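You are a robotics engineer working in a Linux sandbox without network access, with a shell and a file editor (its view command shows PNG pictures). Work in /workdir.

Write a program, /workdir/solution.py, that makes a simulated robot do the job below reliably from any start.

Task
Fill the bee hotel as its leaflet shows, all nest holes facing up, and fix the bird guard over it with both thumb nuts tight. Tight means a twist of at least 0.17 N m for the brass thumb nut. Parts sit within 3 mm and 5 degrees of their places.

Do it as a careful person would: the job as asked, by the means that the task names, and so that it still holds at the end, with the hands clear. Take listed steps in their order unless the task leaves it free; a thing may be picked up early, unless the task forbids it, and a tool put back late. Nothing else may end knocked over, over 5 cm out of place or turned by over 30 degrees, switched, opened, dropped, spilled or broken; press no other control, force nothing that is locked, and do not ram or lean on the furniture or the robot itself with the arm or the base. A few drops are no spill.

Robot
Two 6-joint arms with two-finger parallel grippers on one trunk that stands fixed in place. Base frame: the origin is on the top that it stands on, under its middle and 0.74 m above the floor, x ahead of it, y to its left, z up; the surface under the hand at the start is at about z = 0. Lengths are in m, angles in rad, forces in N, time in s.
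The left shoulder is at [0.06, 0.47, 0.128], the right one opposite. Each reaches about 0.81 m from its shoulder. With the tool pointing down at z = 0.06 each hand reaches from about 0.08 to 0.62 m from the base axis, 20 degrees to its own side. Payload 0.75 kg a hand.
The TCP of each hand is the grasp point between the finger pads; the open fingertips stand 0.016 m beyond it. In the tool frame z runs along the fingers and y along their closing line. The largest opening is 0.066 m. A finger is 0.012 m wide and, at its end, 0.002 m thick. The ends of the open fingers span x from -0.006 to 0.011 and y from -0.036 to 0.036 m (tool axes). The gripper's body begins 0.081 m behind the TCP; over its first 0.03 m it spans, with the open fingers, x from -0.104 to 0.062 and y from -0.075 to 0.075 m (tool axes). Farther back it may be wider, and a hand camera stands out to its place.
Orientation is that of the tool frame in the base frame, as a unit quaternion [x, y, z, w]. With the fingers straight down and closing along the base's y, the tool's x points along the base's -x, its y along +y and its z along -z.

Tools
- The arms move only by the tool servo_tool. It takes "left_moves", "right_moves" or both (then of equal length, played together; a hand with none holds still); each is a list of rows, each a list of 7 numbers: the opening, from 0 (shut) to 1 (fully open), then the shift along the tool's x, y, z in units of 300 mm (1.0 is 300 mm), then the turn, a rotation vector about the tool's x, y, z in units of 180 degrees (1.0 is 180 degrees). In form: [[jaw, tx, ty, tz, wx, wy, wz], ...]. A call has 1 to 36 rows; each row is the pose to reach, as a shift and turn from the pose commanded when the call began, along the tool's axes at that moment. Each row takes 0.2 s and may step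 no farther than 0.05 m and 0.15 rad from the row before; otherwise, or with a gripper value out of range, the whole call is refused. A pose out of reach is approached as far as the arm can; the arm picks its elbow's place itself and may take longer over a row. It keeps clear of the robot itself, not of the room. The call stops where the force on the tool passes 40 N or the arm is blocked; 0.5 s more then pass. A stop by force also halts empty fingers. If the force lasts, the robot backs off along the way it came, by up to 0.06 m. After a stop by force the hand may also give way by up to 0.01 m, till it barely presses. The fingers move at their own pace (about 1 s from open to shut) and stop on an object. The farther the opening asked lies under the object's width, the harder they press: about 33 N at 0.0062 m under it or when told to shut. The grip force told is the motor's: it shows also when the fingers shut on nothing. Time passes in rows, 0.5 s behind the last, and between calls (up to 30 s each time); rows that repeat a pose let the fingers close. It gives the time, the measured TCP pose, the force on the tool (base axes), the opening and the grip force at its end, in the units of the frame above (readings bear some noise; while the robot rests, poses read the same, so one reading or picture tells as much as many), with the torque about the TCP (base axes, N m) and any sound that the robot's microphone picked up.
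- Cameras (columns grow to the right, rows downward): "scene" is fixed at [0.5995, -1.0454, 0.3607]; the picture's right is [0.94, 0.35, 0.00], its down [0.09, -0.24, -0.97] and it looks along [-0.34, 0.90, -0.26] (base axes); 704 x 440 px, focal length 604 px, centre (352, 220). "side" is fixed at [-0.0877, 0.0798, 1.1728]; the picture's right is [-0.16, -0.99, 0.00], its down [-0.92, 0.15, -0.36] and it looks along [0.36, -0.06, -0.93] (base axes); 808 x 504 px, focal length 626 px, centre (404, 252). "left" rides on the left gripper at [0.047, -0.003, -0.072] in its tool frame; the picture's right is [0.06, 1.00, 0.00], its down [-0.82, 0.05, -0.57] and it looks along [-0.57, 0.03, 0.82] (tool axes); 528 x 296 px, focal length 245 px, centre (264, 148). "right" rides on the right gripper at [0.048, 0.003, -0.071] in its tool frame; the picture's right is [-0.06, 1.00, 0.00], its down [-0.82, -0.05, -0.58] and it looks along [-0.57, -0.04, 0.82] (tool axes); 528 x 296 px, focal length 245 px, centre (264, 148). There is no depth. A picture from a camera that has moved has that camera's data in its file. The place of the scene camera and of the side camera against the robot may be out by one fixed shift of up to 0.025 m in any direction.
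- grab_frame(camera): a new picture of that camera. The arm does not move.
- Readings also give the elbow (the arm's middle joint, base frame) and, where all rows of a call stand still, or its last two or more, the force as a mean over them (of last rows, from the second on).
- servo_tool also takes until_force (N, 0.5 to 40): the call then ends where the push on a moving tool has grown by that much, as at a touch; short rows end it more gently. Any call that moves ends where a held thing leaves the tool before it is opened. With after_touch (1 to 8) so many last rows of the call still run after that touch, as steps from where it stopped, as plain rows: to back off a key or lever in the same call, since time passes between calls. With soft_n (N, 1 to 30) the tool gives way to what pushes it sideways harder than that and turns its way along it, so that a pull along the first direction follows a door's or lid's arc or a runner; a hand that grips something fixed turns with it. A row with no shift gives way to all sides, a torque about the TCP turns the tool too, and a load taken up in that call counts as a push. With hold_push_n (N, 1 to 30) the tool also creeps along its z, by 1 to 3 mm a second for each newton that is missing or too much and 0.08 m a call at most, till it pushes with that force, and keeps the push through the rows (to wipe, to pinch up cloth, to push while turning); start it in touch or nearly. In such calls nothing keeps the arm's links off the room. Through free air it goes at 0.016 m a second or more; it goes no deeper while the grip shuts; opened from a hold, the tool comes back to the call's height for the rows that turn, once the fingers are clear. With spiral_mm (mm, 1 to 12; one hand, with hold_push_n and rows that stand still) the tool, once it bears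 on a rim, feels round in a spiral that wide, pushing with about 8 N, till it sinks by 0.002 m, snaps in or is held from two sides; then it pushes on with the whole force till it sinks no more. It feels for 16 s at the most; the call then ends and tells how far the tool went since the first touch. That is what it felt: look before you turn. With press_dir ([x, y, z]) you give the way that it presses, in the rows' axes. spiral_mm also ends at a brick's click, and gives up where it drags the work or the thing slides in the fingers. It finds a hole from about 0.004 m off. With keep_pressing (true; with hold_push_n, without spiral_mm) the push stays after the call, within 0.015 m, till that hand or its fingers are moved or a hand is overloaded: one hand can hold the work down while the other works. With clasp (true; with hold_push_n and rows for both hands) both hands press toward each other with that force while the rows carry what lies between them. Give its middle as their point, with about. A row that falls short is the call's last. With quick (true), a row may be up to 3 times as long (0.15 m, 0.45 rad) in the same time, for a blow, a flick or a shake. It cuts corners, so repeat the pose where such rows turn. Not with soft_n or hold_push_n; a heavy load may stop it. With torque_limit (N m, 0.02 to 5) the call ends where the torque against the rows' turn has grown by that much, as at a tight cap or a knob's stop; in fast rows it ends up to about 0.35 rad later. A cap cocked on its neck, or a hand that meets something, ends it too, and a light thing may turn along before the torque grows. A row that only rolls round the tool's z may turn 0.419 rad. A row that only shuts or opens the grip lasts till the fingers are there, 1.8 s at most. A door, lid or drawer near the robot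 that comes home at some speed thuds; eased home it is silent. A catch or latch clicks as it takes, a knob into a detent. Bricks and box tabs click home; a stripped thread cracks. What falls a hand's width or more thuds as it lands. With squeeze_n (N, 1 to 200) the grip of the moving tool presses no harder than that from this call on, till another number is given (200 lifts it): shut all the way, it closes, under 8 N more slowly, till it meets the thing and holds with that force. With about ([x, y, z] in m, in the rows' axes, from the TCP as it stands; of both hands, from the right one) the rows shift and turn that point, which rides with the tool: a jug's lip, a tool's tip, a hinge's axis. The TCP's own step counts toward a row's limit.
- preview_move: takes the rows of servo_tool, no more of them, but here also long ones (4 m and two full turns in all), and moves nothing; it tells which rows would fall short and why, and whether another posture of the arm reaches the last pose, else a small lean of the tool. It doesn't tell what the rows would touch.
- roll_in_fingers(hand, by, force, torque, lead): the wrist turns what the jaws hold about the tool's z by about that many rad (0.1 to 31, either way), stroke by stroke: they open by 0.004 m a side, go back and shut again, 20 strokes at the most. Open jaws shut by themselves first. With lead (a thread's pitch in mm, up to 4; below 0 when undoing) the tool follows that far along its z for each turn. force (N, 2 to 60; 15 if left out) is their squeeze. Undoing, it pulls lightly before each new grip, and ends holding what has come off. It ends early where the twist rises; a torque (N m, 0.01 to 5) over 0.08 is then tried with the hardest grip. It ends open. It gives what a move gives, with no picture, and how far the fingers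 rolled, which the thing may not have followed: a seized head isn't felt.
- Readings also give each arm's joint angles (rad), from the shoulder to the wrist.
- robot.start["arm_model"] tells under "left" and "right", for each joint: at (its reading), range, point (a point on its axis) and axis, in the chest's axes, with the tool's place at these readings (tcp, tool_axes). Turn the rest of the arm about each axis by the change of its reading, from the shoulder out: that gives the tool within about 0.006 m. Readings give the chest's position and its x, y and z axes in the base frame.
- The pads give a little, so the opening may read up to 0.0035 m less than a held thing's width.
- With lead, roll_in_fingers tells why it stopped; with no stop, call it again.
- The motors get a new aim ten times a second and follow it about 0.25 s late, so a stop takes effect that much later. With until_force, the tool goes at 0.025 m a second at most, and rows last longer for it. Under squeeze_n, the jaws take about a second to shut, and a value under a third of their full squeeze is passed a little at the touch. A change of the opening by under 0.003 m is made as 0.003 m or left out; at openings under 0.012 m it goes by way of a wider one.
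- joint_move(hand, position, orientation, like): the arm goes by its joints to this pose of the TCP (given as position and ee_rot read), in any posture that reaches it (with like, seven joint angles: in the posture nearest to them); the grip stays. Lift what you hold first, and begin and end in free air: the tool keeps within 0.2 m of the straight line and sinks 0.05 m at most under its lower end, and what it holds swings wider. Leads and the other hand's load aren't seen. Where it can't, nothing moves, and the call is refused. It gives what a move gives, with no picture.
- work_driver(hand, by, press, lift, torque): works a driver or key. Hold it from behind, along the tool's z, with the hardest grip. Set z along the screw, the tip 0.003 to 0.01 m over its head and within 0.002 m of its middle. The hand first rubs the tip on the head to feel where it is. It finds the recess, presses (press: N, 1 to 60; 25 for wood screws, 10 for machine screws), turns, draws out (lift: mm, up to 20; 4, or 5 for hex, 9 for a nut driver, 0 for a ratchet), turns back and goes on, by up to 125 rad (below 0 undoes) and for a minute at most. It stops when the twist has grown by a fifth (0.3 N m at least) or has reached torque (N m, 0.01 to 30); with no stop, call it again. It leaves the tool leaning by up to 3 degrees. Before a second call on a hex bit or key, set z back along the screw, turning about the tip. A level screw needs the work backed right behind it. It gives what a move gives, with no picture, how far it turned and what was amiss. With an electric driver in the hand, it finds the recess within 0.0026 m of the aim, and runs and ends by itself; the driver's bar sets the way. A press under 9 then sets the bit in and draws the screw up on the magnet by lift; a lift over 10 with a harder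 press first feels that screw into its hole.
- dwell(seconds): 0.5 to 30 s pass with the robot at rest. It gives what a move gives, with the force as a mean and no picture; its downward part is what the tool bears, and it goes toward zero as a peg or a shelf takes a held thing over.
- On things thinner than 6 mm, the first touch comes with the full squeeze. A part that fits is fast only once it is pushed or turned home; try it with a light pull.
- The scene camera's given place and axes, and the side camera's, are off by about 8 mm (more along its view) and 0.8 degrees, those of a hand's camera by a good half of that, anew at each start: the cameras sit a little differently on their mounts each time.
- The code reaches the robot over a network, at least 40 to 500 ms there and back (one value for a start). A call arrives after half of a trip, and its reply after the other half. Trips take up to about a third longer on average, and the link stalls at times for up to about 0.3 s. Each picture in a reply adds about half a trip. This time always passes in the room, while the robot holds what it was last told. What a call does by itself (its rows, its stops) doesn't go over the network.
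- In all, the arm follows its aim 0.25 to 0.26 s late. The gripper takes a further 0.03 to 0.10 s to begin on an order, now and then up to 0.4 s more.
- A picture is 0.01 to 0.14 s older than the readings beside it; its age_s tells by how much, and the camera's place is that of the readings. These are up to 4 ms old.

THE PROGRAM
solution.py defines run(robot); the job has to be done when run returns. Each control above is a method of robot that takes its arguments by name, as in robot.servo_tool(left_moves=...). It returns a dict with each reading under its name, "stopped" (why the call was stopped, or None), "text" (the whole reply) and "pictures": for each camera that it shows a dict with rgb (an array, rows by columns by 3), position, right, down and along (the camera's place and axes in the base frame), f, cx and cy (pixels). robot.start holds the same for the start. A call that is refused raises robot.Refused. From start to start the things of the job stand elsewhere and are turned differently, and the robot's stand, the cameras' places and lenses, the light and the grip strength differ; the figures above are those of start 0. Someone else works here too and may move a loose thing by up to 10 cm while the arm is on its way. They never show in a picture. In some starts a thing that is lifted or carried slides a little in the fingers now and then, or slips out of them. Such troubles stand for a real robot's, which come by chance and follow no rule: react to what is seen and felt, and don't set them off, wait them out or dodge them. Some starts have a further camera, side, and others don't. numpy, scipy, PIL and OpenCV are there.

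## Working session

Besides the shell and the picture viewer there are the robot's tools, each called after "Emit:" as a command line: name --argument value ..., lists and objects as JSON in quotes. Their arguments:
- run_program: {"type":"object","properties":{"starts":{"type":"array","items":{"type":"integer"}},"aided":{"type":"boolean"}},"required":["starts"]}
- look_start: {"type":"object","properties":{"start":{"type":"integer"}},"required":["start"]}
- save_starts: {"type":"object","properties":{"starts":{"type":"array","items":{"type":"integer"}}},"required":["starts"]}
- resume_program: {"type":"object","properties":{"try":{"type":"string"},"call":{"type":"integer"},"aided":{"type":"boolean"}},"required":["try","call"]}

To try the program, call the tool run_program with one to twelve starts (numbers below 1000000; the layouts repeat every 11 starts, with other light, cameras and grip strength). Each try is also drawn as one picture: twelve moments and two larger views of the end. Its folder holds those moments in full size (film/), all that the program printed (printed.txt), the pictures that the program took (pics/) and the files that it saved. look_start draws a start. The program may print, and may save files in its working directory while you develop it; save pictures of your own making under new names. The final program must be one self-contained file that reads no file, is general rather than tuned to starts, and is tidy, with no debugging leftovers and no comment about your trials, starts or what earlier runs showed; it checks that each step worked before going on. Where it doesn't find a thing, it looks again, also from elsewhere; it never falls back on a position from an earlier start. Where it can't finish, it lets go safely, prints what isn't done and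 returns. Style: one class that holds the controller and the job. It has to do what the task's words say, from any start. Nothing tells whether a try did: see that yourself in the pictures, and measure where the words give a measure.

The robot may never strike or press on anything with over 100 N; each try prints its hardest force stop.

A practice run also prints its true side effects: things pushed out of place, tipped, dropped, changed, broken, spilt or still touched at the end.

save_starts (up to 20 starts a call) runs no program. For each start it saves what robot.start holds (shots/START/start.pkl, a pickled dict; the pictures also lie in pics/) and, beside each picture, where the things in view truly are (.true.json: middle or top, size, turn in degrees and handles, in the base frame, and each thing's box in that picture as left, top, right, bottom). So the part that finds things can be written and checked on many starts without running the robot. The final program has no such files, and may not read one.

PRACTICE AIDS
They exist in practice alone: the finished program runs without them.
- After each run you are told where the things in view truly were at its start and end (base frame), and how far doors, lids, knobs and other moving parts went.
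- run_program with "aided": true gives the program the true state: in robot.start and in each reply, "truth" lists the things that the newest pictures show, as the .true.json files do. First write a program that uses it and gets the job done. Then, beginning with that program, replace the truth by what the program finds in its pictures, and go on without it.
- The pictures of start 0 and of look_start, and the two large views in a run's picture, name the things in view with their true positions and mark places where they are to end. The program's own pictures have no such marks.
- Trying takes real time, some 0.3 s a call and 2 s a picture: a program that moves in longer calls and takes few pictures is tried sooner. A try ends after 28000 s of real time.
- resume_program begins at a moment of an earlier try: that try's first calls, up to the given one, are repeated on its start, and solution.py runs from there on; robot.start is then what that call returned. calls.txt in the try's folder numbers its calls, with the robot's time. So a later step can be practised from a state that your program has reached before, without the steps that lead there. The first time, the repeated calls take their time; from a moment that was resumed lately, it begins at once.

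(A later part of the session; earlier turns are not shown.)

```bash
cd /workdir && cat src/a_geo.py src/b_parts.py
```

```text
from types import SimpleNamespace as Rec

import cv2
import numpy as np
from scipy.optimize import least_squares
from scipy.spatial import cKDTree
from scipy.spatial.transform import Rotation

MM = 1e-3
DEG = np.pi / 180
UP = np.array([0.0, 0.0, 1.0])


# ---------------------------------------------------------------- rigid motions

def rot(vector):
    return cv2.Rodrigues(np.asarray(vector, float))[0]


def turn_of(matrix):
    return Rotation.from_matrix(matrix[:3, :3]).as_rotvec()


def frame(position=(0, 0, 0), axes=None):
    pose = np.eye(4)
    pose[:3, 3] = position
    if axes is not None:
        pose[:3, :3] = axes
    return pose


def flat(x, y, yaw=0.0, z=0.0):
    return frame((x, y, z), rot((0, 0, yaw)))


def inv(pose):
    return frame(-pose[:3, :3].T @ pose[:3, 3], pose[:3, :3].T)


def carry(pose, points):
    return np.asarray(points, float) @ pose[:3, :3].T + pose[:3, 3]


def nudge(step):
    """The pose that a shift and a rotation vector stand for."""
    return frame(step[:3], rot(step[3:]))


def step_of(pose):
    return np.r_[pose[:3, 3], turn_of(pose)]


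def adjoint(pose):
    """Carries a small step from the axes of pose to those of its parent."""
    axes, out = pose[:3, :3], np.zeros((6, 6))
    out[:3, :3] = out[3:, 3:] = axes
    out[:3, 3:] = np.cross(pose[:3, 3], axes.T).T
    return out


def yaw_of(pose):
    return np.arctan2(pose[1, 0], pose[0, 0])


def tilt_of(pose):
    return np.arccos(np.clip(pose[2, 2], -1, 1))


def wrap(angle, period=2 * np.pi):
    return (angle + period / 2) % period - period / 2


def spread(*sigmas):
    """Covariance of a pose from three sigmas in mm and three in degrees."""
    return np.diag((np.array(sigmas, float) * [MM, MM, MM, DEG, DEG, DEG]) ** 2)


# ---------------------------------------------------------------- shapes (drawn in mm)

def shape():
    return Rec(points=np.zeros((0, 3)), tangents=np.zeros((0, 3)), pitch=np.zeros(0),
               planes=np.zeros((0, 10, 4)), hulls=[], rods=[])


def add_samples(model, points, tangents, pitch):
    model.points = np.r_[model.points, points * MM]
    model.tangents = np.r_[model.tangents, tangents]
    model.pitch = np.r_[model.pitch, np.full(len(points), pitch * MM)]


def add_line(model, *corners):
    corners = np.array(corners, float)
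    for a, b in zip(corners, corners[1:]):
        length = np.linalg.norm(b - a)
        count = int(length + 0.37) + 1
        along = np.linspace(0.8, length - 0.8, count)[:, None]
        add_samples(model, a + along * (b - a) / length, np.tile((b - a) / length, (count, 1)), length / count)


def add_outline(model, polygon, z):
    add_line(model, *[(x, y, z) for x, y in list(polygon) + [polygon[0]]])


def add_uprights(model, polygon, z0, z1):
    for x, y in polygon:
        add_line(model, (x, y, z0), (x, y, z1))


def add_ring(model, x, y, z, radius):
    count = int(radius * 8 + 0.37) + 6
    angle = np.arange(count) * 2 * np.pi / count
    cos, sin, zero = np.cos(angle), np.sin(angle), np.zeros(count)
    add_samples(model, np.c_[x + radius * cos, y + radius * sin, z + zero], np.c_[-sin, cos, zero],
                2 * np.pi * radius / count)


def add_prism(model, polygon, z0, z1):
    """A convex solid that hides what lies behind it."""
    polygon = np.array(polygon, float)
    sides = np.roll(polygon, -1, 0) - polygon
    normals = np.c_[sides[:, 1], -sides[:, 0]] / np.linalg.norm(sides, axis=1)[:, None]
    normals *= np.sign(np.sum(normals * (polygon - polygon.mean(0)), 1))[:, None]
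    planes = np.tile([0, 0, 1.0, z1], (10, 1))
    planes[1] = 0, 0, -1, -z0
    planes[2:2 + len(polygon)] = np.c_[normals, np.zeros(len(polygon)), np.sum(normals * polygon, 1)]
    model.planes = np.r_[model.planes, [planes * [1, 1, 1, MM]]]
    model.hulls.append(np.array([(x, y, z) for z in (z0, z1) for x, y in polygon]) * MM)


def add_rod(model, x, y, radius, z0, z1, outline=True):
    add_prism(model, circle(8, radius * 1.03, x, y), z0, z1)
    if outline:
        model.rods.append(np.array([x, y, radius, z0, z1]) * MM)


def circle(count, radius, x=0.0, y=0.0, phase=0.0):
    angles = phase + np.arange(count) * 2 * np.pi / count
    return [(x + radius * np.cos(a), y + radius * np.sin(a)) for a in angles]


def rectangle(x0, x1, y0, y1):
    return [(x0, y0), (x1, y0), (x1, y1), (x0, y1)]


def add_solid(model, polygon, z0, z1, foot=True):
    add_prism(model, polygon, z0, z1)
    add_outline(model, polygon, z1)
    add_uprights(model, polygon, z0, z1)
    if foot:
        add_outline(model, polygon, z0)


# ---------------------------------------------------------------- pictures

def project(view, points):
    """Pixels of points given in the camera's axes."""
    return points[..., :2] / np.maximum(points[..., 2:], 1e-3) * view.f + view.centre


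def sample(image, pixels):
    grid = pixels.reshape(-1, pixels.shape[-2], 2).astype(np.float32)
    values = cv2.remap(image, grid, None, cv2.INTER_LINEAR, borderMode=cv2.BORDER_REPLICATE)
    return values.reshape(pixels.shape[:-1] + image.shape[2:])


def open_view(picture):
    rgb = picture['rgb'].astype(np.float32)
    return Rec(rgb=rgb, f=picture['f'], centre=np.array([picture['cx'], picture['cy']]) - 0.5,
               size=np.array(rgb.shape[1::-1]), smooth=cv2.GaussianBlur(rgb, (0, 0), 0.6),
               told=frame(picture['position'], Rotation.from_matrix(
                   np.c_[picture['right'], picture['down'], picture['along']]).as_matrix()),
               free=np.ones(rgb.shape[:2], np.float32), fields={})


def hidden(model, pose, points, margin):
    """Which points (camera axes) lie behind the solids of a model grown by margin."""
    if not len(points):
        return np.zeros(0, bool)
    back = inv(pose)
    eye = back[:3, 3]
    rays = carry(back, points) - eye
    normals = model.planes[..., :3]
    room = (model.planes[..., 3] + margin - normals @ eye)[..., None]
    rate = normals @ rays.T
    rate[np.abs(rate) < 1e-9] = 1e-9
    cross = room / rate
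    enter = np.where(rate < 0, cross, 0).max(1)
    leave = np.where(rate > 0, cross, 1).min(1)
    return (enter < leave).any(0)


def contour(model, pose):
    """A model's edge samples together with the outlines of its rods as the camera sees them."""
    points, tangents, pitch = [model.points], [model.tangents], [model.pitch]
    eye = inv(pose)[:3, 3]
    for x, y, radius, z0, z1 in model.rods:
        bearing = np.arctan2(eye[1] - y, eye[0] - x)
        half = np.arccos(min(1.0, radius / max(np.hypot(eye[0] - x, eye[1] - y), 1e-6)))
        heights = np.linspace(z0 + MM, z1 - MM, int((z1 - z0) / MM + 0.37))
        for angle in (bearing - half, bearing + half):
            foot = x + radius * np.cos(angle), y + radius * np.sin(angle), 0
            points.append(foot + heights[:, None] * UP)
            tangents.append(np.tile(UP, (len(heights), 1)))
            pitch.append(np.full(len(heights), MM))
    return np.concatenate(points), np.concatenate(tangents), np.concatenate(pitch)


def seen_edges(view, model, pose, others=(), spacing=3.0, apart=2.0):
    """Evenly spaced samples of the edges of a model that the camera can see."""
    points, tangents, pitch = contour(model, pose)
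    local = carry(pose, points)
    pixels = project(view, local)
    run = project(view, local + tangents @ pose[:3, :3].T * pitch[:, None]) - pixels
    length = np.linalg.norm(run, axis=1)
    inside = (local[:, 2] > 0.02) & (pixels > 2).all(1) & (pixels < view.size - 3).all(1)
    inside &= length > 0.15 * pitch * view.f / np.maximum(local[:, 2], 0.02)
    keep = np.flatnonzero(np.diff(np.floor(np.cumsum(length * inside) / spacing), prepend=0) > 0)
    keep = keep[view.free[pixels[keep, 1].round().astype(int), pixels[keep, 0].round().astype(int)] > 0.5]
    keep = keep[~hidden(model, pose, local[keep], -0.25 * MM)]
    for other, other_pose in others:
        keep = keep[~hidden(other, other_pose, local[keep], 0.7 * MM)]
    normals = run[keep, ::-1] * [1, -1] / length[keep, None]
    if apart and len(keep):
        a, b = cKDTree(pixels[keep]).query_pairs(apart + 1, output_type='ndarray').T
        across = np.abs(np.sum((pixels[keep[a]] - pixels[keep[b]]) * normals[a], 1))
        twin = (np.abs(np.sum(normals[a] * normals[b], 1)) > 0.97) & (across > 0.5) & (across < apart)
        lone = np.setdiff1d(np.arange(len(keep)), np.r_[a[twin], b[twin]])
        keep, normals = keep[lone], normals[lone]
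    return Rec(index=keep, points=points[keep], pixels=pixels[keep], normals=normals)


def pixel_rates(view, pose, points):
    """How the pixels of a model's points move with a small step of its pose (n, 2, 6)."""
    local = carry(pose, points)
    lens = np.zeros((len(points), 2, 3))
    lens[:, 0, 0] = lens[:, 1, 1] = view.f / local[:, 2]
    lens[:, :, 2] = -view.f * local[:, :2] / local[:, 2:] ** 2
    shift = lens @ pose[:3, :3]
    return np.concatenate([shift, np.cross(points[:, None, :], shift)], 2)


def edge_offsets(view, edges, reach):
    """For each sample, the way along its normal to the likeliest edge, and that edge's strength."""
    offsets = np.arange(-reach - 1, reach + 1.01, 0.5)
    line = edges.pixels[:, None] + offsets[None, :, None] * edges.normals[:, None]
    side = (edges.normals[:, ::-1] * [1, -1])[:, None]
    profile = (2 * sample(view.smooth, line) + sample(view.smooth, line + side)
               + sample(view.smooth, line - side)) / 4
    slope = np.linalg.norm(profile[:, 2:] - profile[:, :-2], axis=2) * (sample(view.free, line)[:, 1:-1] > 0.5)
    before, at, after = slope[:, :-2], slope[:, 1:-1], slope[:, 2:]
    offsets = offsets[2:-2]
    merit = (at >= before) * (at > after) * (before > 0) * (after > 0) * at / (at + 25)
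    best = np.argmax(merit * np.exp(-0.5 * (offsets / (0.7 * reach)) ** 2), 1)
    pick = np.arange(len(best)), best
    fine = 0.25 * (after[pick] - before[pick]) / np.maximum(2 * at[pick] - before[pick] - after[pick], 1e-6)
    return offsets[best] + np.clip(fine, -0.25, 0.25), at[pick] * (merit[pick] > 0)


def edge_field(view, blur):
    """Edge direction (doubled angle) times a saturating strength, blurred."""
    if blur not in view.fields:
        if blur:
            view.fields[blur] = cv2.GaussianBlur(edge_field(view, 0), (0, 0), blur)
        else:
            gx = cv2.Sobel(view.smooth, cv2.CV_32F, 1, 0) / 8
            gy = cv2.Sobel(view.smooth, cv2.CV_32F, 0, 1) / 8
            xx, yy, xy = (gx * gx).sum(2), (gy * gy).sum(2), (gx * gy).sum(2)
            view.fields[0] = np.dstack([xx - yy, 2 * xy]) * (view.free / (xx + yy + 9 ** 2))[..., None]
    return view.fields[blur]


def search_pose(view, model, pose, cov, others, rng, count=1500):
    """Anneals a cloud of poses drawn from cov onto the picture's edges."""
    edges = seen_edges(view, model, pose, others, apart=0)
    if len(edges.index) < 8:
        return pose
    some = rng.permutation(len(edges.index))[:220]
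    pixels, normals = edges.pixels[some], edges.normals[some]
    root = np.linalg.cholesky(cov + 1e-14 * np.eye(6))
    rates = pixel_rates(view, pose, edges.points[some]) @ root
    doubled = np.c_[normals[:, 0] ** 2 - normals[:, 1] ** 2, 2 * normals[:, 0] * normals[:, 1]]
    power = np.einsum('nij,nik->jk', rates, rates) / len(some)
    cloud = rng.normal(size=(count, 6)) * 1.3
    cloud[0] = 0
    wide = np.sqrt(np.trace(power))
    for blur in [b for b in (6, 4, 3, 2, 1.5) if b < wide / 1.5] + [1, 1]:
        moved = pixels + (cloud @ rates.reshape(-1, 6).T).reshape(len(cloud), -1, 2)
        score = np.einsum('kni,ni->k', sample(edge_field(view, blur), moved), doubled) / len(some)
        score = score / max(score.max(), 1e-6) - 0.006 * (cloud ** 2).sum(1)
        elite = cloud[np.argsort(-score)[:count // 25]]
        jitter = np.linalg.cholesky(np.linalg.inv(power / (0.4 * blur) ** 2 + 3 * np.eye(6)))
        cloud = np.r_[elite, np.repeat(elite, 16, 0) + rng.normal(size=(16 * len(elite), 6)) @ jitter.T]
    return pose @ nudge(root @ cloud[0])


def refine_pose(view, model, pose, prior, cov, others=(), reaches=(3, 2, 1.5, 1.5)):
    """Robust least squares on the edges. Gives the pose, what the picture tells of it, and the share matched."""
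    stiffness = np.linalg.inv(cov)
    info, match, count = np.zeros((6, 6)), 0.0, 0
    for reach in reaches:
        edges = seen_edges(view, model, pose, others)
        count = len(edges.index)
        if count < 6:
            return Rec(pose=pose, info=np.zeros((6, 6)), match=0.0, count=count, miss=0.0)
        offsets, strength = edge_offsets(view, edges, reach)
        rates = np.einsum('ni,nij->nj', edges.normals, pixel_rates(view, pose, edges.points))
        trust = strength ** 2 / (strength ** 2 + 12 ** 2) * min(1.0, 60 / count) ** 0.5 / 0.6 ** 2
        drift, step = step_of(inv(prior) @ pose), np.zeros(6)
        for width in (0.8 * reach, 0.5 * reach, 0.35 * reach, 0.3 * reach):
            weight = trust / (1 + ((offsets - rates @ step) / width) ** 2) ** 2
            info = (rates.T * weight) @ rates
            step = np.linalg.solve(info + stiffness, rates.T @ (weight * offsets) - stiffness @ drift)
        match = np.mean((np.abs(offsets - rates @ step) < 0.8) * np.clip(strength / 8, 0, 1))
        pose = pose @ nudge(step)
    drift = step_of(inv(prior) @ pose)
    return Rec(pose=pose, info=info, match=match, count=count, miss=np.sqrt(drift @ stiffness @ drift))


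def fit_pose(view, model, prior, cov, others=(), tries=2):
    """The pose of a model in the camera's axes, from a prior and its covariance in the model's axes."""
    rng = np.random.default_rng(0)
    starts = [prior] + [search_pose(view, model, prior, cov, others, rng) for _ in range(tries)]
    fits = [refine_pose(view, model, start, prior, cov, others, (4, 3, 2, 1.5, 1.5)) for start in starts]
    most = max(fit.count for fit in fits)
    return max(fits, key=lambda fit: fit.match * (fit.count / max(most, 1)) ** 0.5 - 0.002 * fit.miss ** 2)


# ---------------------------------------------------------------- the things of the job (mm)

RIM, FLOOR, POST, STUD, POST_X = 72.0, 12.0, 116.0, 137.0, 103.0
CELL_X, CELL_Y, GROOVE_X, HOLE_XY = 64.0, 32.0, 32.0, 12.5


def case_shape():
    model = shape()
    near, far = GROOVE_X - 7.5, GROOVE_X + 7.5
    quarter = [(near, 57), (near, 62.5), (far, 62.5), (far, 57), (89, 57), (89, 7.5), (94.5, 7.5)]
    half = quarter + [(x, -y) for x, y in quarter[::-1]]
    inner = half + [(-x, y) for x, y in half[::-1]]
    wide, deep = 111.2, 75.3
    add_outline(model, inner, RIM)
    add_outline(model, rectangle(-wide, wide, -deep, deep), RIM)
    add_uprights(model, inner, FLOOR, RIM)
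    add_uprights(model, [(-wide, -deep), (wide, -deep)], 0, RIM)
    add_outline(model, rectangle(-89, 89, -57, 57), FLOOR)
    add_line(model, (-wide, deep, 0), (-wide, -deep, 0), (wide, -deep, 0), (wide, deep, 0))
    add_prism(model, [(-wide, -deep), (wide, -deep), (wide, deep), (0, 139.7), (-wide, deep)], 0, FLOOR)
    for s in (-1, 1):
        add_prism(model, rectangle(-wide, wide, s * 62.5, s * deep), 0, RIM)
        add_prism(model, rectangle(s * 94.5, s * wide, -deep, deep), 0, RIM)
        add_prism(model, rectangle(-near, near, s * 57, s * deep), 0, RIM)
        for t in (-1, 1):
            add_prism(model, rectangle(t * far, t * wide, s * 57, s * deep), 0, RIM)
            add_prism(model, rectangle(t * 89, t * wide, s * 7.5, s * deep), 0, RIM)
        roof = [(0, 139.7), (s * 127.9, 65.5), (s * 133.85, 75.9), (0, 153.1)]
        add_prism(model, roof, 0, 94.7)
        add_line(model, *[(x, y, 94.7) for x, y in roof])
        add_uprights(model, roof[1:3], 0, 94.7)
        add_rod(model, s * POST_X, 0, 6, RIM, POST)
        add_ring(model, s * POST_X, 0, POST, 6)
        add_rod(model, s * POST_X, 0, 3, POST, STUD)
    return model


def long_shape():
    model = shape()
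    board = rectangle(-93.5, 93.5, -7, 7)
    add_prism(model, board, 0, 30)
    add_outline(model, board, 0)
    add_uprights(model, board, 0, 30)
    steps = [-93.5, -GROOVE_X - 7.5, -GROOVE_X + 7.5, GROOVE_X - 7.5, GROOVE_X + 7.5, 93.5]
    for i in (0, 2, 4):
        add_solid(model, rectangle(steps[i], steps[i + 1], -7, 7), 30, 60, foot=False)
    for i in (1, 3):
        add_outline(model, rectangle(steps[i], steps[i + 1], -7, 7), 30)
    return model


def short_shape():
    model = shape()
    add_solid(model, rectangle(-61.5, 61.5, -7, 7), 30, 60, foot=False)
    add_outline(model, rectangle(-7.5, 7.5, -7, 7), 30)
    for s in (-1, 1):
        leg = rectangle(s * 7.5, s * 61.5, -7, 7)
        add_prism(model, leg, 0, 60)
        add_outline(model, leg, 0)
        add_uprights(model, leg, 0, 30)
    return model


def loft_shape():
    """The origin lies under the knob."""
    model = shape()
    add_solid(model, [(-106, -21.8), (106, -21.8), (0, 39.5)], 0, 55)
    add_rod(model, 0, 0, 8, 55, 83)
    add_ring(model, 0, 0, 83, 8)
    for s in (-1, 1):
        add_outline(model, rectangle(s * 27.2, s * 32.8, -16.5, 10.7), 55)
        add_outline(model, rectangle(s * 52.1, s * 57.7, -16.5, -3.7), 55)
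    return model


def guard_shape():
    model = shape()
    add_solid(model, rectangle(-114, 114, -11, 11), 0, 6)
    add_solid(model, rectangle(-72.5, 72.5, -7.5, 7.5), 6, 19.5, foot=False)
    add_prism(model, rectangle(-91, 91, -59.5, 59.5), 0, 0.5)
    for s in (-1, 1):
        add_ring(model, s * POST_X, 0, 6, 3.3)
    return model


def block_shape(height, places, radius):
    model = shape()
    add_solid(model, rectangle(-24, 24, -24, 24), 0, height)
    for x in places:
        for y in places:
            add_ring(model, x, y, height, radius)
    return model


def log_shape():
    model = shape()
    add_rod(model, 0, 0, 24, 0, 80)
    add_ring(model, 0, 0, 0, 24)
    add_ring(model, 0, 0, 80, 24)
    for x, y in [(0, 0)] + circle(6, 13.5):
        add_ring(model, x, y, 80, 2.9)
    return model


def bundle_shape(rings, radius, bore):
    model = shape()
    for x, y in [(0, 0)] + [place for ring in rings for place in circle(*ring)]:
        add_ring(model, x, y, 80, bore)
    for x, y in circle(*rings[-1]):
        add_rod(model, x, y, radius, 0, 80)
    add_rod(model, 0, 0, rings[-1][1], 0, 80, outline=False)
    return model


def round_shape(radius, bore, height):
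    model = shape()
    add_rod(model, 0, 0, radius, 0, height)
    add_ring(model, 0, 0, 0, radius)
    add_ring(model, 0, 0, height, radius)
    add_ring(model, 0, 0, height, bore)
    return model


def rack_shape():
    model = shape()
    add_solid(model, rectangle(-85.4, 85.4, -18.4, 18.4), 0, 22)
    return model


def finger_shape(gap):
    """The edges of the fingers that the hand's camera sees against the room, in the tool's axes."""
    model = shape()
    half = gap / MM / 2
    for s in (-1, 1):
        add_line(model, (14.25, s * (half + 13.9), -12), (8.56, s * (half + 1.86), 16))
        add_line(model, (8.56, s * half, 16), (-1.33, s * half, 16.1), (-15.5, s * (half + 3.86), -24))
    return model


def finger_hulls(gap):
    half = gap / MM / 2
    blade = [(x, y, 16) for x in (-1.3, 8.6) for y in (0, 1.9)] + [(x, y, -42) for x in (-22, 20.4) for y in (5, 27)]
    root = [(x, y, z) for x, z in ((26.4, -42), (23, -38), (-9, -38), (-9, -60), (21, -60)) for y in (2, 45)]
    return [(np.array(hull) + [0, half, 0]) * [MM, s * MM, MM] for s in (-1, 1) for hull in (blade, root)]


def leaflet_shape(slope=60 * DEG):
    """A wedge whose z runs along the front edge, y up and x away from the reader."""
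    model = shape()
    x, y = 297 * np.cos(slope), 297 * np.sin(slope)
    add_prism(model, [(0, 0), (x, 0), (x, y)], -210, 210)
    add_line(model, (0, 0.6, -210), (0, 0.6, 210), (x, y + 0.6, 210), (x, y + 0.6, -210), (0, 0.6, -210))
    for z in (-210, 210):
        add_line(model, (0, 0.6, z), (40, 0.6, z))
    return model


def fixtures_shape(arms):
    """The table, the arms' feet and the mast."""
    model = shape()
    add_prism(model, rectangle(-2000, 2000, -2000, 2000), -100, 0)
    for radius, height in ((56, 25), (42, 90), (30, 700)):
        add_rod(model, 0, 0, radius, 0, height)
    for arm in arms:
        add_rod(model, *arm.shoulder[:2] / MM, 105, 0, 25)
        add_rod(model, *arm.shoulder[:2] / MM, 75, 0, 170)
    return model


def define(model, level, folds, count=1, width=0, holds=(), facings=2, entry=RIM, squeeze=200, rest=np.eye(4)):
    """A kind of thing. It is sought by its edges at the height level and looks the same folds times in a turn.
    It is gripped across width at one of the points holds, and its foot meets its seat's mouth at the height entry."""
    corners = np.concatenate(model.hulls)
    points = np.r_[model.points[::6], corners]
    return Rec(model=model, level=level * MM, folds=folds, count=count, rest=rest, height=corners[:, 2].max(),
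               width=width * MM, holds=np.array(holds) * MM, facings=facings, entry=entry * MM, squeeze=squeeze,
               balls=np.c_[points, np.zeros(len(points))])


def define_filling(model, height, folds, width):
    return define(model, height, folds, width=width, holds=[(0, 0, height - 9)], facings=4 if folds == 4 else 24)


KINDS = {
    'case': define(case_shape(), RIM, 1),
    'leaflet': define(leaflet_shape(), 0.6, 1, rest=frame(axes=rot((np.pi / 2, 0, 0)))),
    'rack': define(rack_shape(), 22, 2),
    'long divider': define(long_shape(), 60, 2, width=14, holds=[(0, 0, 50)]),
    'short divider': define(short_shape(), 60, 2, count=2, width=14, holds=[(-24, 0, 50), (24, 0, 50)]),
    'loft': define(loft_shape(), 55, 1, width=16, holds=[(0, 0, 71)], facings=24, entry=94.7),
    'guard': define(guard_shape(), 6, 2, width=15, holds=[(0, 0, 15.5)], entry=STUD),
    'tube holder': define_filling(block_shape(76, (-HOLE_XY, HOLE_XY), 6.2), 76, 4, 48),
    'oak block': define_filling(block_shape(80, (-15, 0, 15), 3.4), 80, 4, 48),
    'blue block': define_filling(block_shape(80, (-16.5, -5.5, 5.5, 16.5), 1.7), 80, 4, 48),
    'birch log': define_filling(log_shape(), 80, 6, 48),
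    'bamboo bundle': define_filling(bundle_shape([(6, 15.55)], 7.9, 4.5), 80, 6, 47),
    'reed bundle': define_filling(bundle_shape([(6, 9.4), (12, 18.7)], 4.8, 2.6), 80, 6, 47),
    'tube': define(round_shape(6, 3.4, 84), 84, 24, count=4, width=12, holds=[(0, 0, 79)], facings=24,
                   entry=FLOOR + 76, squeeze=8),
    'nut': define(round_shape(12, 2.5, 10), 10, 24, count=2, width=24, holds=[(0, 0, 9)], facings=24, entry=STUD)}
CASE = KINDS['case'].model


def make_thing(name, pose):
    return Rec(name=name, kind=KINDS[name], model=KINDS[name].model, pose=pose, seat=None)


def seat(x, y, yaw=0.0, z=FLOOR):
    return flat(x * MM, y * MM, yaw * DEG, z * MM)


# What the leaflet shows, in its order: each part with its seat in the case, whose roof lies toward +y.
FILLING = [
    ('long divider', seat(0, 0)), ('short divider', seat(-GROOVE_X, 0, 90)), ('short divider', seat(GROOVE_X, 0, 90)),
    ('loft', seat(0, 98.7)),
    ('bamboo bundle', seat(-CELL_X, CELL_Y)), ('blue block', seat(0, CELL_Y)), ('reed bundle', seat(CELL_X, CELL_Y)),
    ('oak block', seat(-CELL_X, -CELL_Y)), ('tube holder', seat(0, -CELL_Y)), ('birch log', seat(CELL_X, -CELL_Y))]
```

```bash
cd /workdir && cat src/c_arm.py
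```

```text
# ---------------------------------------------------------------- the arms

LINK_TO_TOOL = np.array([[0.0, 0, 1], [0, 1, 0], [-1, 0, 0]])
REAL_JOINTS = [0, 1, 3, 4, 5, 6]
ROW_UNITS = np.array([0.3, 0.3, 0.3, np.pi, np.pi, np.pi])
FULL_GAP = 0.066


def tool_reading(reply, side):
    return frame(reply[side + '_position'], Rotation.from_quat(reply[side + '_ee_rot']).as_matrix())


def make_arm(side, start):
    """An arm's geometry and state. Its joints are heading, shoulder, elbow, roll, pitch and spin."""
    model = start['arm_model'][side]
    points = np.array(model['point'])[REAL_JOINTS]
    upper = points[2] - points[1]
    mirror = np.sign(model['axis'][0][2])
    arm = Rec(side=side, mirror=mirror, signs=np.array([mirror, 1, 1, mirror, 1, mirror]),
              shoulder=points[1] + start['chest position'], limits=np.array(model['range'])[REAL_JOINTS],
              upper=np.linalg.norm(upper), fore=np.linalg.norm(points[4] - points[2]),
              hand=np.linalg.norm(np.array(model['tcp']) - points[4]),
              bend=np.arctan2(upper[2], np.hypot(*upper[:2])) + model['at'][1],
              offsets=np.zeros(6), foot=np.eye(4), drag=np.zeros(6), trim=np.zeros(6), anchored=False, jaw=1.0, gap=FULL_GAP, held=None, hold=None)
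    arm.read = np.array(model['at'])[REAL_JOINTS] * arm.signs
    arm.goal = arm.read
    arm.aim = forward(arm, arm.read)
    arm.told_camera = inv(tool_reading(start, side)) @ open_view(start['pictures'][side]).told
    arm.camera = arm.told_camera
    return arm


def links(arm, joints):
    """The elbow, the wrist, the forearm's direction and the tool's pose."""
    heading, shoulder, elbow, roll, pitch, spin = joints
    turn = rot((0, 0, heading))
    fore = turn @ rot((0, shoulder + elbow - np.pi / 2, 0))
    hand = fore @ rot((roll, 0, 0)) @ rot((0, pitch, 0)) @ rot((spin, 0, 0))
    knee = arm.shoulder + turn @ rot((0, shoulder - arm.bend, 0))[:, 0] * arm.upper
    wrist = knee + fore[:, 0] * arm.fore
    return knee, wrist, fore[:, 0], frame(wrist + hand[:, 0] * arm.hand, hand @ LINK_TO_TOOL)


def forward(arm, joints):
    return links(arm, joints)[3]


def stretch(arm, pose):
    """The wrist's distance from the shoulder as a share of the straight arm."""
    wrist = pose[:3, 3] - pose[:3, 2] * arm.hand
    return np.linalg.norm(wrist - carry(arm.foot, arm.shoulder)) / (arm.upper + arm.fore)


def inverse(arm, pose):
    """The joints, elbow up, that come nearest to a pose of the tool."""
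    wrist = pose[:3, 3] - pose[:3, 2] * arm.hand - arm.shoulder
    span = min(np.linalg.norm(wrist), arm.upper + arm.fore - 1e-6)
    slope = np.arctan2(wrist[2], np.hypot(*wrist[:2]))
    excess = (arm.upper ** 2 - arm.fore ** 2) / span
    rise = slope + np.arccos(np.clip((span + excess) / (2 * arm.upper), -1, 1))
    fall = slope - np.arccos(np.clip((span - excess) / (2 * arm.fore), -1, 1))
    heading, shoulder = np.arctan2(wrist[1], wrist[0]), arm.bend - rise
    hand = (rot((0, 0, heading)) @ rot((0, -fall, 0))).T @ pose[:3, :3] @ LINK_TO_TOOL.T
    return np.array([heading, shoulder, np.pi / 2 - fall - shoulder, np.arctan2(hand[1, 0], -hand[2, 0]),
                     np.arccos(np.clip(hand[0, 0], -1, 1)), np.arctan2(hand[0, 1], hand[0, 2])])


def tool_at(arm, joints):
    """Where the tool truly is at these true joint angles."""
    return arm.foot @ forward(arm, joints)


def joints_for(arm, pose):
    return inverse(arm, inv(arm.foot) @ pose)


def reachable(arm, pose, most=0.985):
    if stretch(arm, pose) > most:
        return False
    joints = joints_for(arm, pose)
    read = joints - arm.offsets
    return (read > arm.limits[:, 0] + 0.05).all() and (read < arm.limits[:, 1] - 0.05).all() and joints[4] > 0.3


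def lag(arm, joints, drag):
    """How far the command must lead the joints, by their weight and by friction on the side given by drag."""
    knee, wrist, along, tool = links(arm, joints)
    across = np.array([-np.sin(joints[0]), np.cos(joints[0]), 0])
    masses = [((arm.shoulder + knee) / 2, 7.8), (knee + 0.2 * along, 7.8), (wrist + 0.07 * tool[:3, 2], 8.8)]
    moment = np.cross(masses[2][0] - wrist, -UP * masses[2][1])
    load = sum(across @ np.cross(point - arm.shoulder, -UP * weight) for point, weight in masses)
    sag = [0, -2.7 * load, -6, -25 * moment @ along, -30 * moment @ rot(along * joints[3]) @ across, 0]
    return (np.array(sag) + drag * [3.5, 4 + 2.2 * abs(load), 8, 3, 6, 6.5]) * 1e-3


def pointing_down(position, facing, lean=0.0):
    """A pose of the tool whose camera looks toward the bearing facing, the fingers leaning that way by lean."""
    return frame(position, rot((0, 0, facing)) @ rot((0, -lean, 0)) @ np.diag([-1.0, 1, -1]))


def polar(arm, inward, radius, height, spin=0.0, lean=0.0):
    """A pose of the tool by its bearing from the shoulder, counted toward the other arm."""
    heading = inward * arm.mirror
    position = np.r_[arm.shoulder[:2] + radius * np.array([np.cos(heading), np.sin(heading)]), height]
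    return pointing_down(position, heading, lean) @ flat(0, 0, spin * arm.mirror)


def joint_line(arm, start, end, pace=1.0):
    """Joints from start to end in steps that each fit one row."""
    poses = [forward(arm, start + (end - start) * share) for share in np.linspace(0, 1, 7)]
    steps = np.array([step_of(inv(a) @ b) for a, b in zip(poses, poses[1:])])
    need = max(np.linalg.norm(steps[:, :3], axis=1).max() / 0.04, np.linalg.norm(steps[:, 3:], axis=1).max() / 0.125)
    count = int(6 * need / pace) + 1
    return [start + (end - start) * (i + 1) / count for i in range(count)]


def eased(start, path, rest=0):
    """The path with its last step drawn out, so that the arm doesn't run on."""
    before = path[-2] if len(path) > 1 else start
    return path[:-1] + [before + (path[-1] - before) * share for share in [0.6, 0.9] + [1.0] * (1 + rest)]


# ---------------------------------------------------------------- clearances

def solids(things):
    """The faces of all convex pieces of these things, in the room's axes."""
    planes = [np.zeros((0, 10, 4))]
    for thing in things:
        normals = thing.model.planes[..., :3] @ thing.pose[:3, :3].T
        planes.append(np.dstack([normals, thing.model.planes[..., 3] + normals @ thing.pose[:3, 3]]))
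    return np.concatenate(planes)


def clearance(planes, balls):
    """The least room between the solids and some balls (centre and radius)."""
    middle = balls[:, :3].mean(0)
    extent = (np.linalg.norm(balls[:, :3] - middle, axis=1) + balls[:, 3]).max()
    planes = planes[(planes[..., :3] @ middle - planes[..., 3]).max(1) < extent + 0.03]
    if not len(planes):
        return 0.03
    return min(0.03, ((planes[..., :3] @ balls[:, :3].T - planes[..., 3:]).max(1) - balls[:, 3]).min())


def box_balls(low, high, radius):
    ticks = [np.linspace(a + 0.7 * radius, b - 0.7 * radius, int((b - a) / (1.3 * radius)) + 1) for a, b in zip(low, high)]
    centres = np.stack(np.meshgrid(*ticks), -1).reshape(-1, 3)
    return np.c_[centres, np.full(len(centres), radius)]


def finger_balls():
    """One shut finger, in mm."""
    balls = [box_balls((-9, 2, -81), (26, 45, -38), 10)]
    for back in (0.6, 3, 6, 10, 14, 18, 23, 28, 34, 40, 47):
        for x in np.linspace(-1.3 - 0.355 * back, 8.6 + 0.2 * back, int(3 + back / 10)):
            balls.append([(x, y, 16 - back, 0.6) for y in (0.6 + 0.096 * back, 1.3 + 0.43 * back)])
    return np.concatenate(balls)


FINGER = finger_balls() * MM
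PALM = np.concatenate([box_balls((-30, -75, -108), (30, 75, -81), 14), box_balls((28, -14, -95), (62, 14, -66), 10),
                       box_balls((-104, -25, -150), (-25, 25, -95), 16), box_balls((-38, -38, -230), (38, 38, -105), 24)]) * MM


def hand_balls(gap):
    finger = FINGER + [0, gap / 2, 0, 0]
    return np.concatenate([finger, finger * [1, -1, 1, 1], PALM])


def moved(pose, balls):
    return np.c_[carry(pose, balls[:, :3]), balls[:, 3]]


def lifted(pose, height):
    return frame(UP * height) @ pose


def within_reach(arm, pose, pivot):
    """The pose, leaning outward about a point of the tool no more than it takes to reach it; None if that won't do."""
    point = carry(pose, pivot)
    axis = np.cross(point - arm.shoulder, UP)
    for angle in np.arange(0, 45, 1.5) * DEG:
        leaning = frame(point, rot(axis / np.linalg.norm(axis) * angle)) @ frame(-point) @ pose
        if reachable(arm, leaning):
            return leaning
    return None


def column(arm, pose, rise, pivot):
    """Joint angles from a pose of the tool straight up by rise; None if they are out of reach."""
    poses = [within_reach(arm, lifted(pose, z), pivot) for z in np.linspace(0, rise, int(rise / 0.022) + 2)[1:]]
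    return None if any(each is None for each in poses) else [joints_for(arm, each) for each in poses]


def route(arm, start, end, planes, gap, load=None):
    """A path in joint angles between two poses of the tool, up, across and down, that touches nothing."""
    hand = hand_balls(gap)
    whole = hand if load is None else np.r_[hand, load]
    pivot = np.zeros(3) if load is None else load[:, :3].mean(0) * 1.5
    for height in (0.165, 0.135, 0.112, 0.2, 0.24):
        rises = [max(height - moved(pose, whole)[:, 2].min(), 1e-4) for pose in (start, end)]
        up, down = column(arm, start, rises[0], pivot), column(arm, end, rises[1], pivot)
        if up is None or down is None:
            continue
        across = joint_line(arm, up[-1], down[-1])
        fine = joint_line(arm, up[-1], down[-1], 0.5)
        if (all(clearance(planes, moved(tool_at(arm, joints), whole)) > 0.012 for joints in fine)
                and all(clearance(planes, moved(tool_at(arm, joints), hand)) > 0.001 for joints in up + down)):
            return up + across + down[-2::-1] + [joints_for(arm, end)]
    return None


# ---------------------------------------------------------------- choosing a grip

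PAD = np.array([2.5, 0, 9]) * MM
LEANS = np.array([0, 10, 20, 28, 35, 42, 50, -10, -20]) * DEG
OPEN_BY, LET_GO_BY = 0.012, 0.006


def strain(arm, pose, rise):
    """How awkward it is to work at a pose of the tool and up to rise above it."""
    top = lifted(pose, rise)
    if not reachable(arm, top) or not reachable(arm, pose):
        return np.inf
    return (max(stretch(arm, top) - 0.88, 0) / 0.1) ** 2 + (max(abs(joints_for(arm, pose)[5]) - 2.2, 0) / 0.8) ** 2


def room_for(planes, pose, gap, rises):
    hand = hand_balls(gap)
    return min(clearance(planes, moved(lifted(pose, rise), hand)) for rise in rises)


def grips_on(arm, thing, leans):
    """The grips that an arm can reach, each with the tool's pose in the thing's axes."""
    found = []
    for point in thing.kind.holds:
        for facing in np.arange(thing.kind.facings) * 2 * np.pi / thing.kind.facings:
            for lean in leans:
                grip = pointing_down(point, facing, lean) @ frame(-PAD)
                cost = 0.5 * strain(arm, thing.pose @ grip, 0.03) + (lean / (28 * DEG)) ** 2
                if cost < np.inf:
                    found.append(Rec(pose=grip, cost=cost, room=None))
    return found


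def plan_move(arm, thing, goals, rise, planes, leans=LEANS):
    """The best way for an arm to take a thing and set it down at one of the goals, coming from rise above."""
    options = []
    for grip in grips_on(arm, thing, leans):
        spin = joints_for(arm, thing.pose @ grip.pose)[5]
        for goal in goals:
            cost = grip.cost + strain(arm, goal @ grip.pose, rise)
            if cost < np.inf:
                options.append((cost + 0.1 * abs(joints_for(arm, goal @ grip.pose)[5] - spin), grip, goal))
    best, width = None, thing.kind.width
    for cost, grip, goal in sorted(options, key=lambda option: option[0]):
        if best and cost > best.cost:
            break
        if grip.room is None:
            grip.room = room_for(planes, thing.pose @ grip.pose, width + OPEN_BY, (0.0005, 0.012, 0.03))
        room = room_for(planes, goal @ grip.pose, width + LET_GO_BY, (0.003, 0.015, 0.03)) if grip.room > 0 else 0
        cost += sum(max(1 - each / 0.008, 0) for each in (grip.room, room))
        if room > 0 and (not best or cost < best.cost) and route(
                arm, thing.pose @ grip.pose, lifted(goal @ grip.pose, rise), planes, width, moved(inv(grip.pose), thing.kind.balls)):
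            best = Rec(arm=arm, grip=grip.pose, goal=goal, cost=cost)
    return best


def turned_ways(pose, folds):
    return [pose @ flat(0, 0, 2 * np.pi * i / folds) for i in range(folds)]
```

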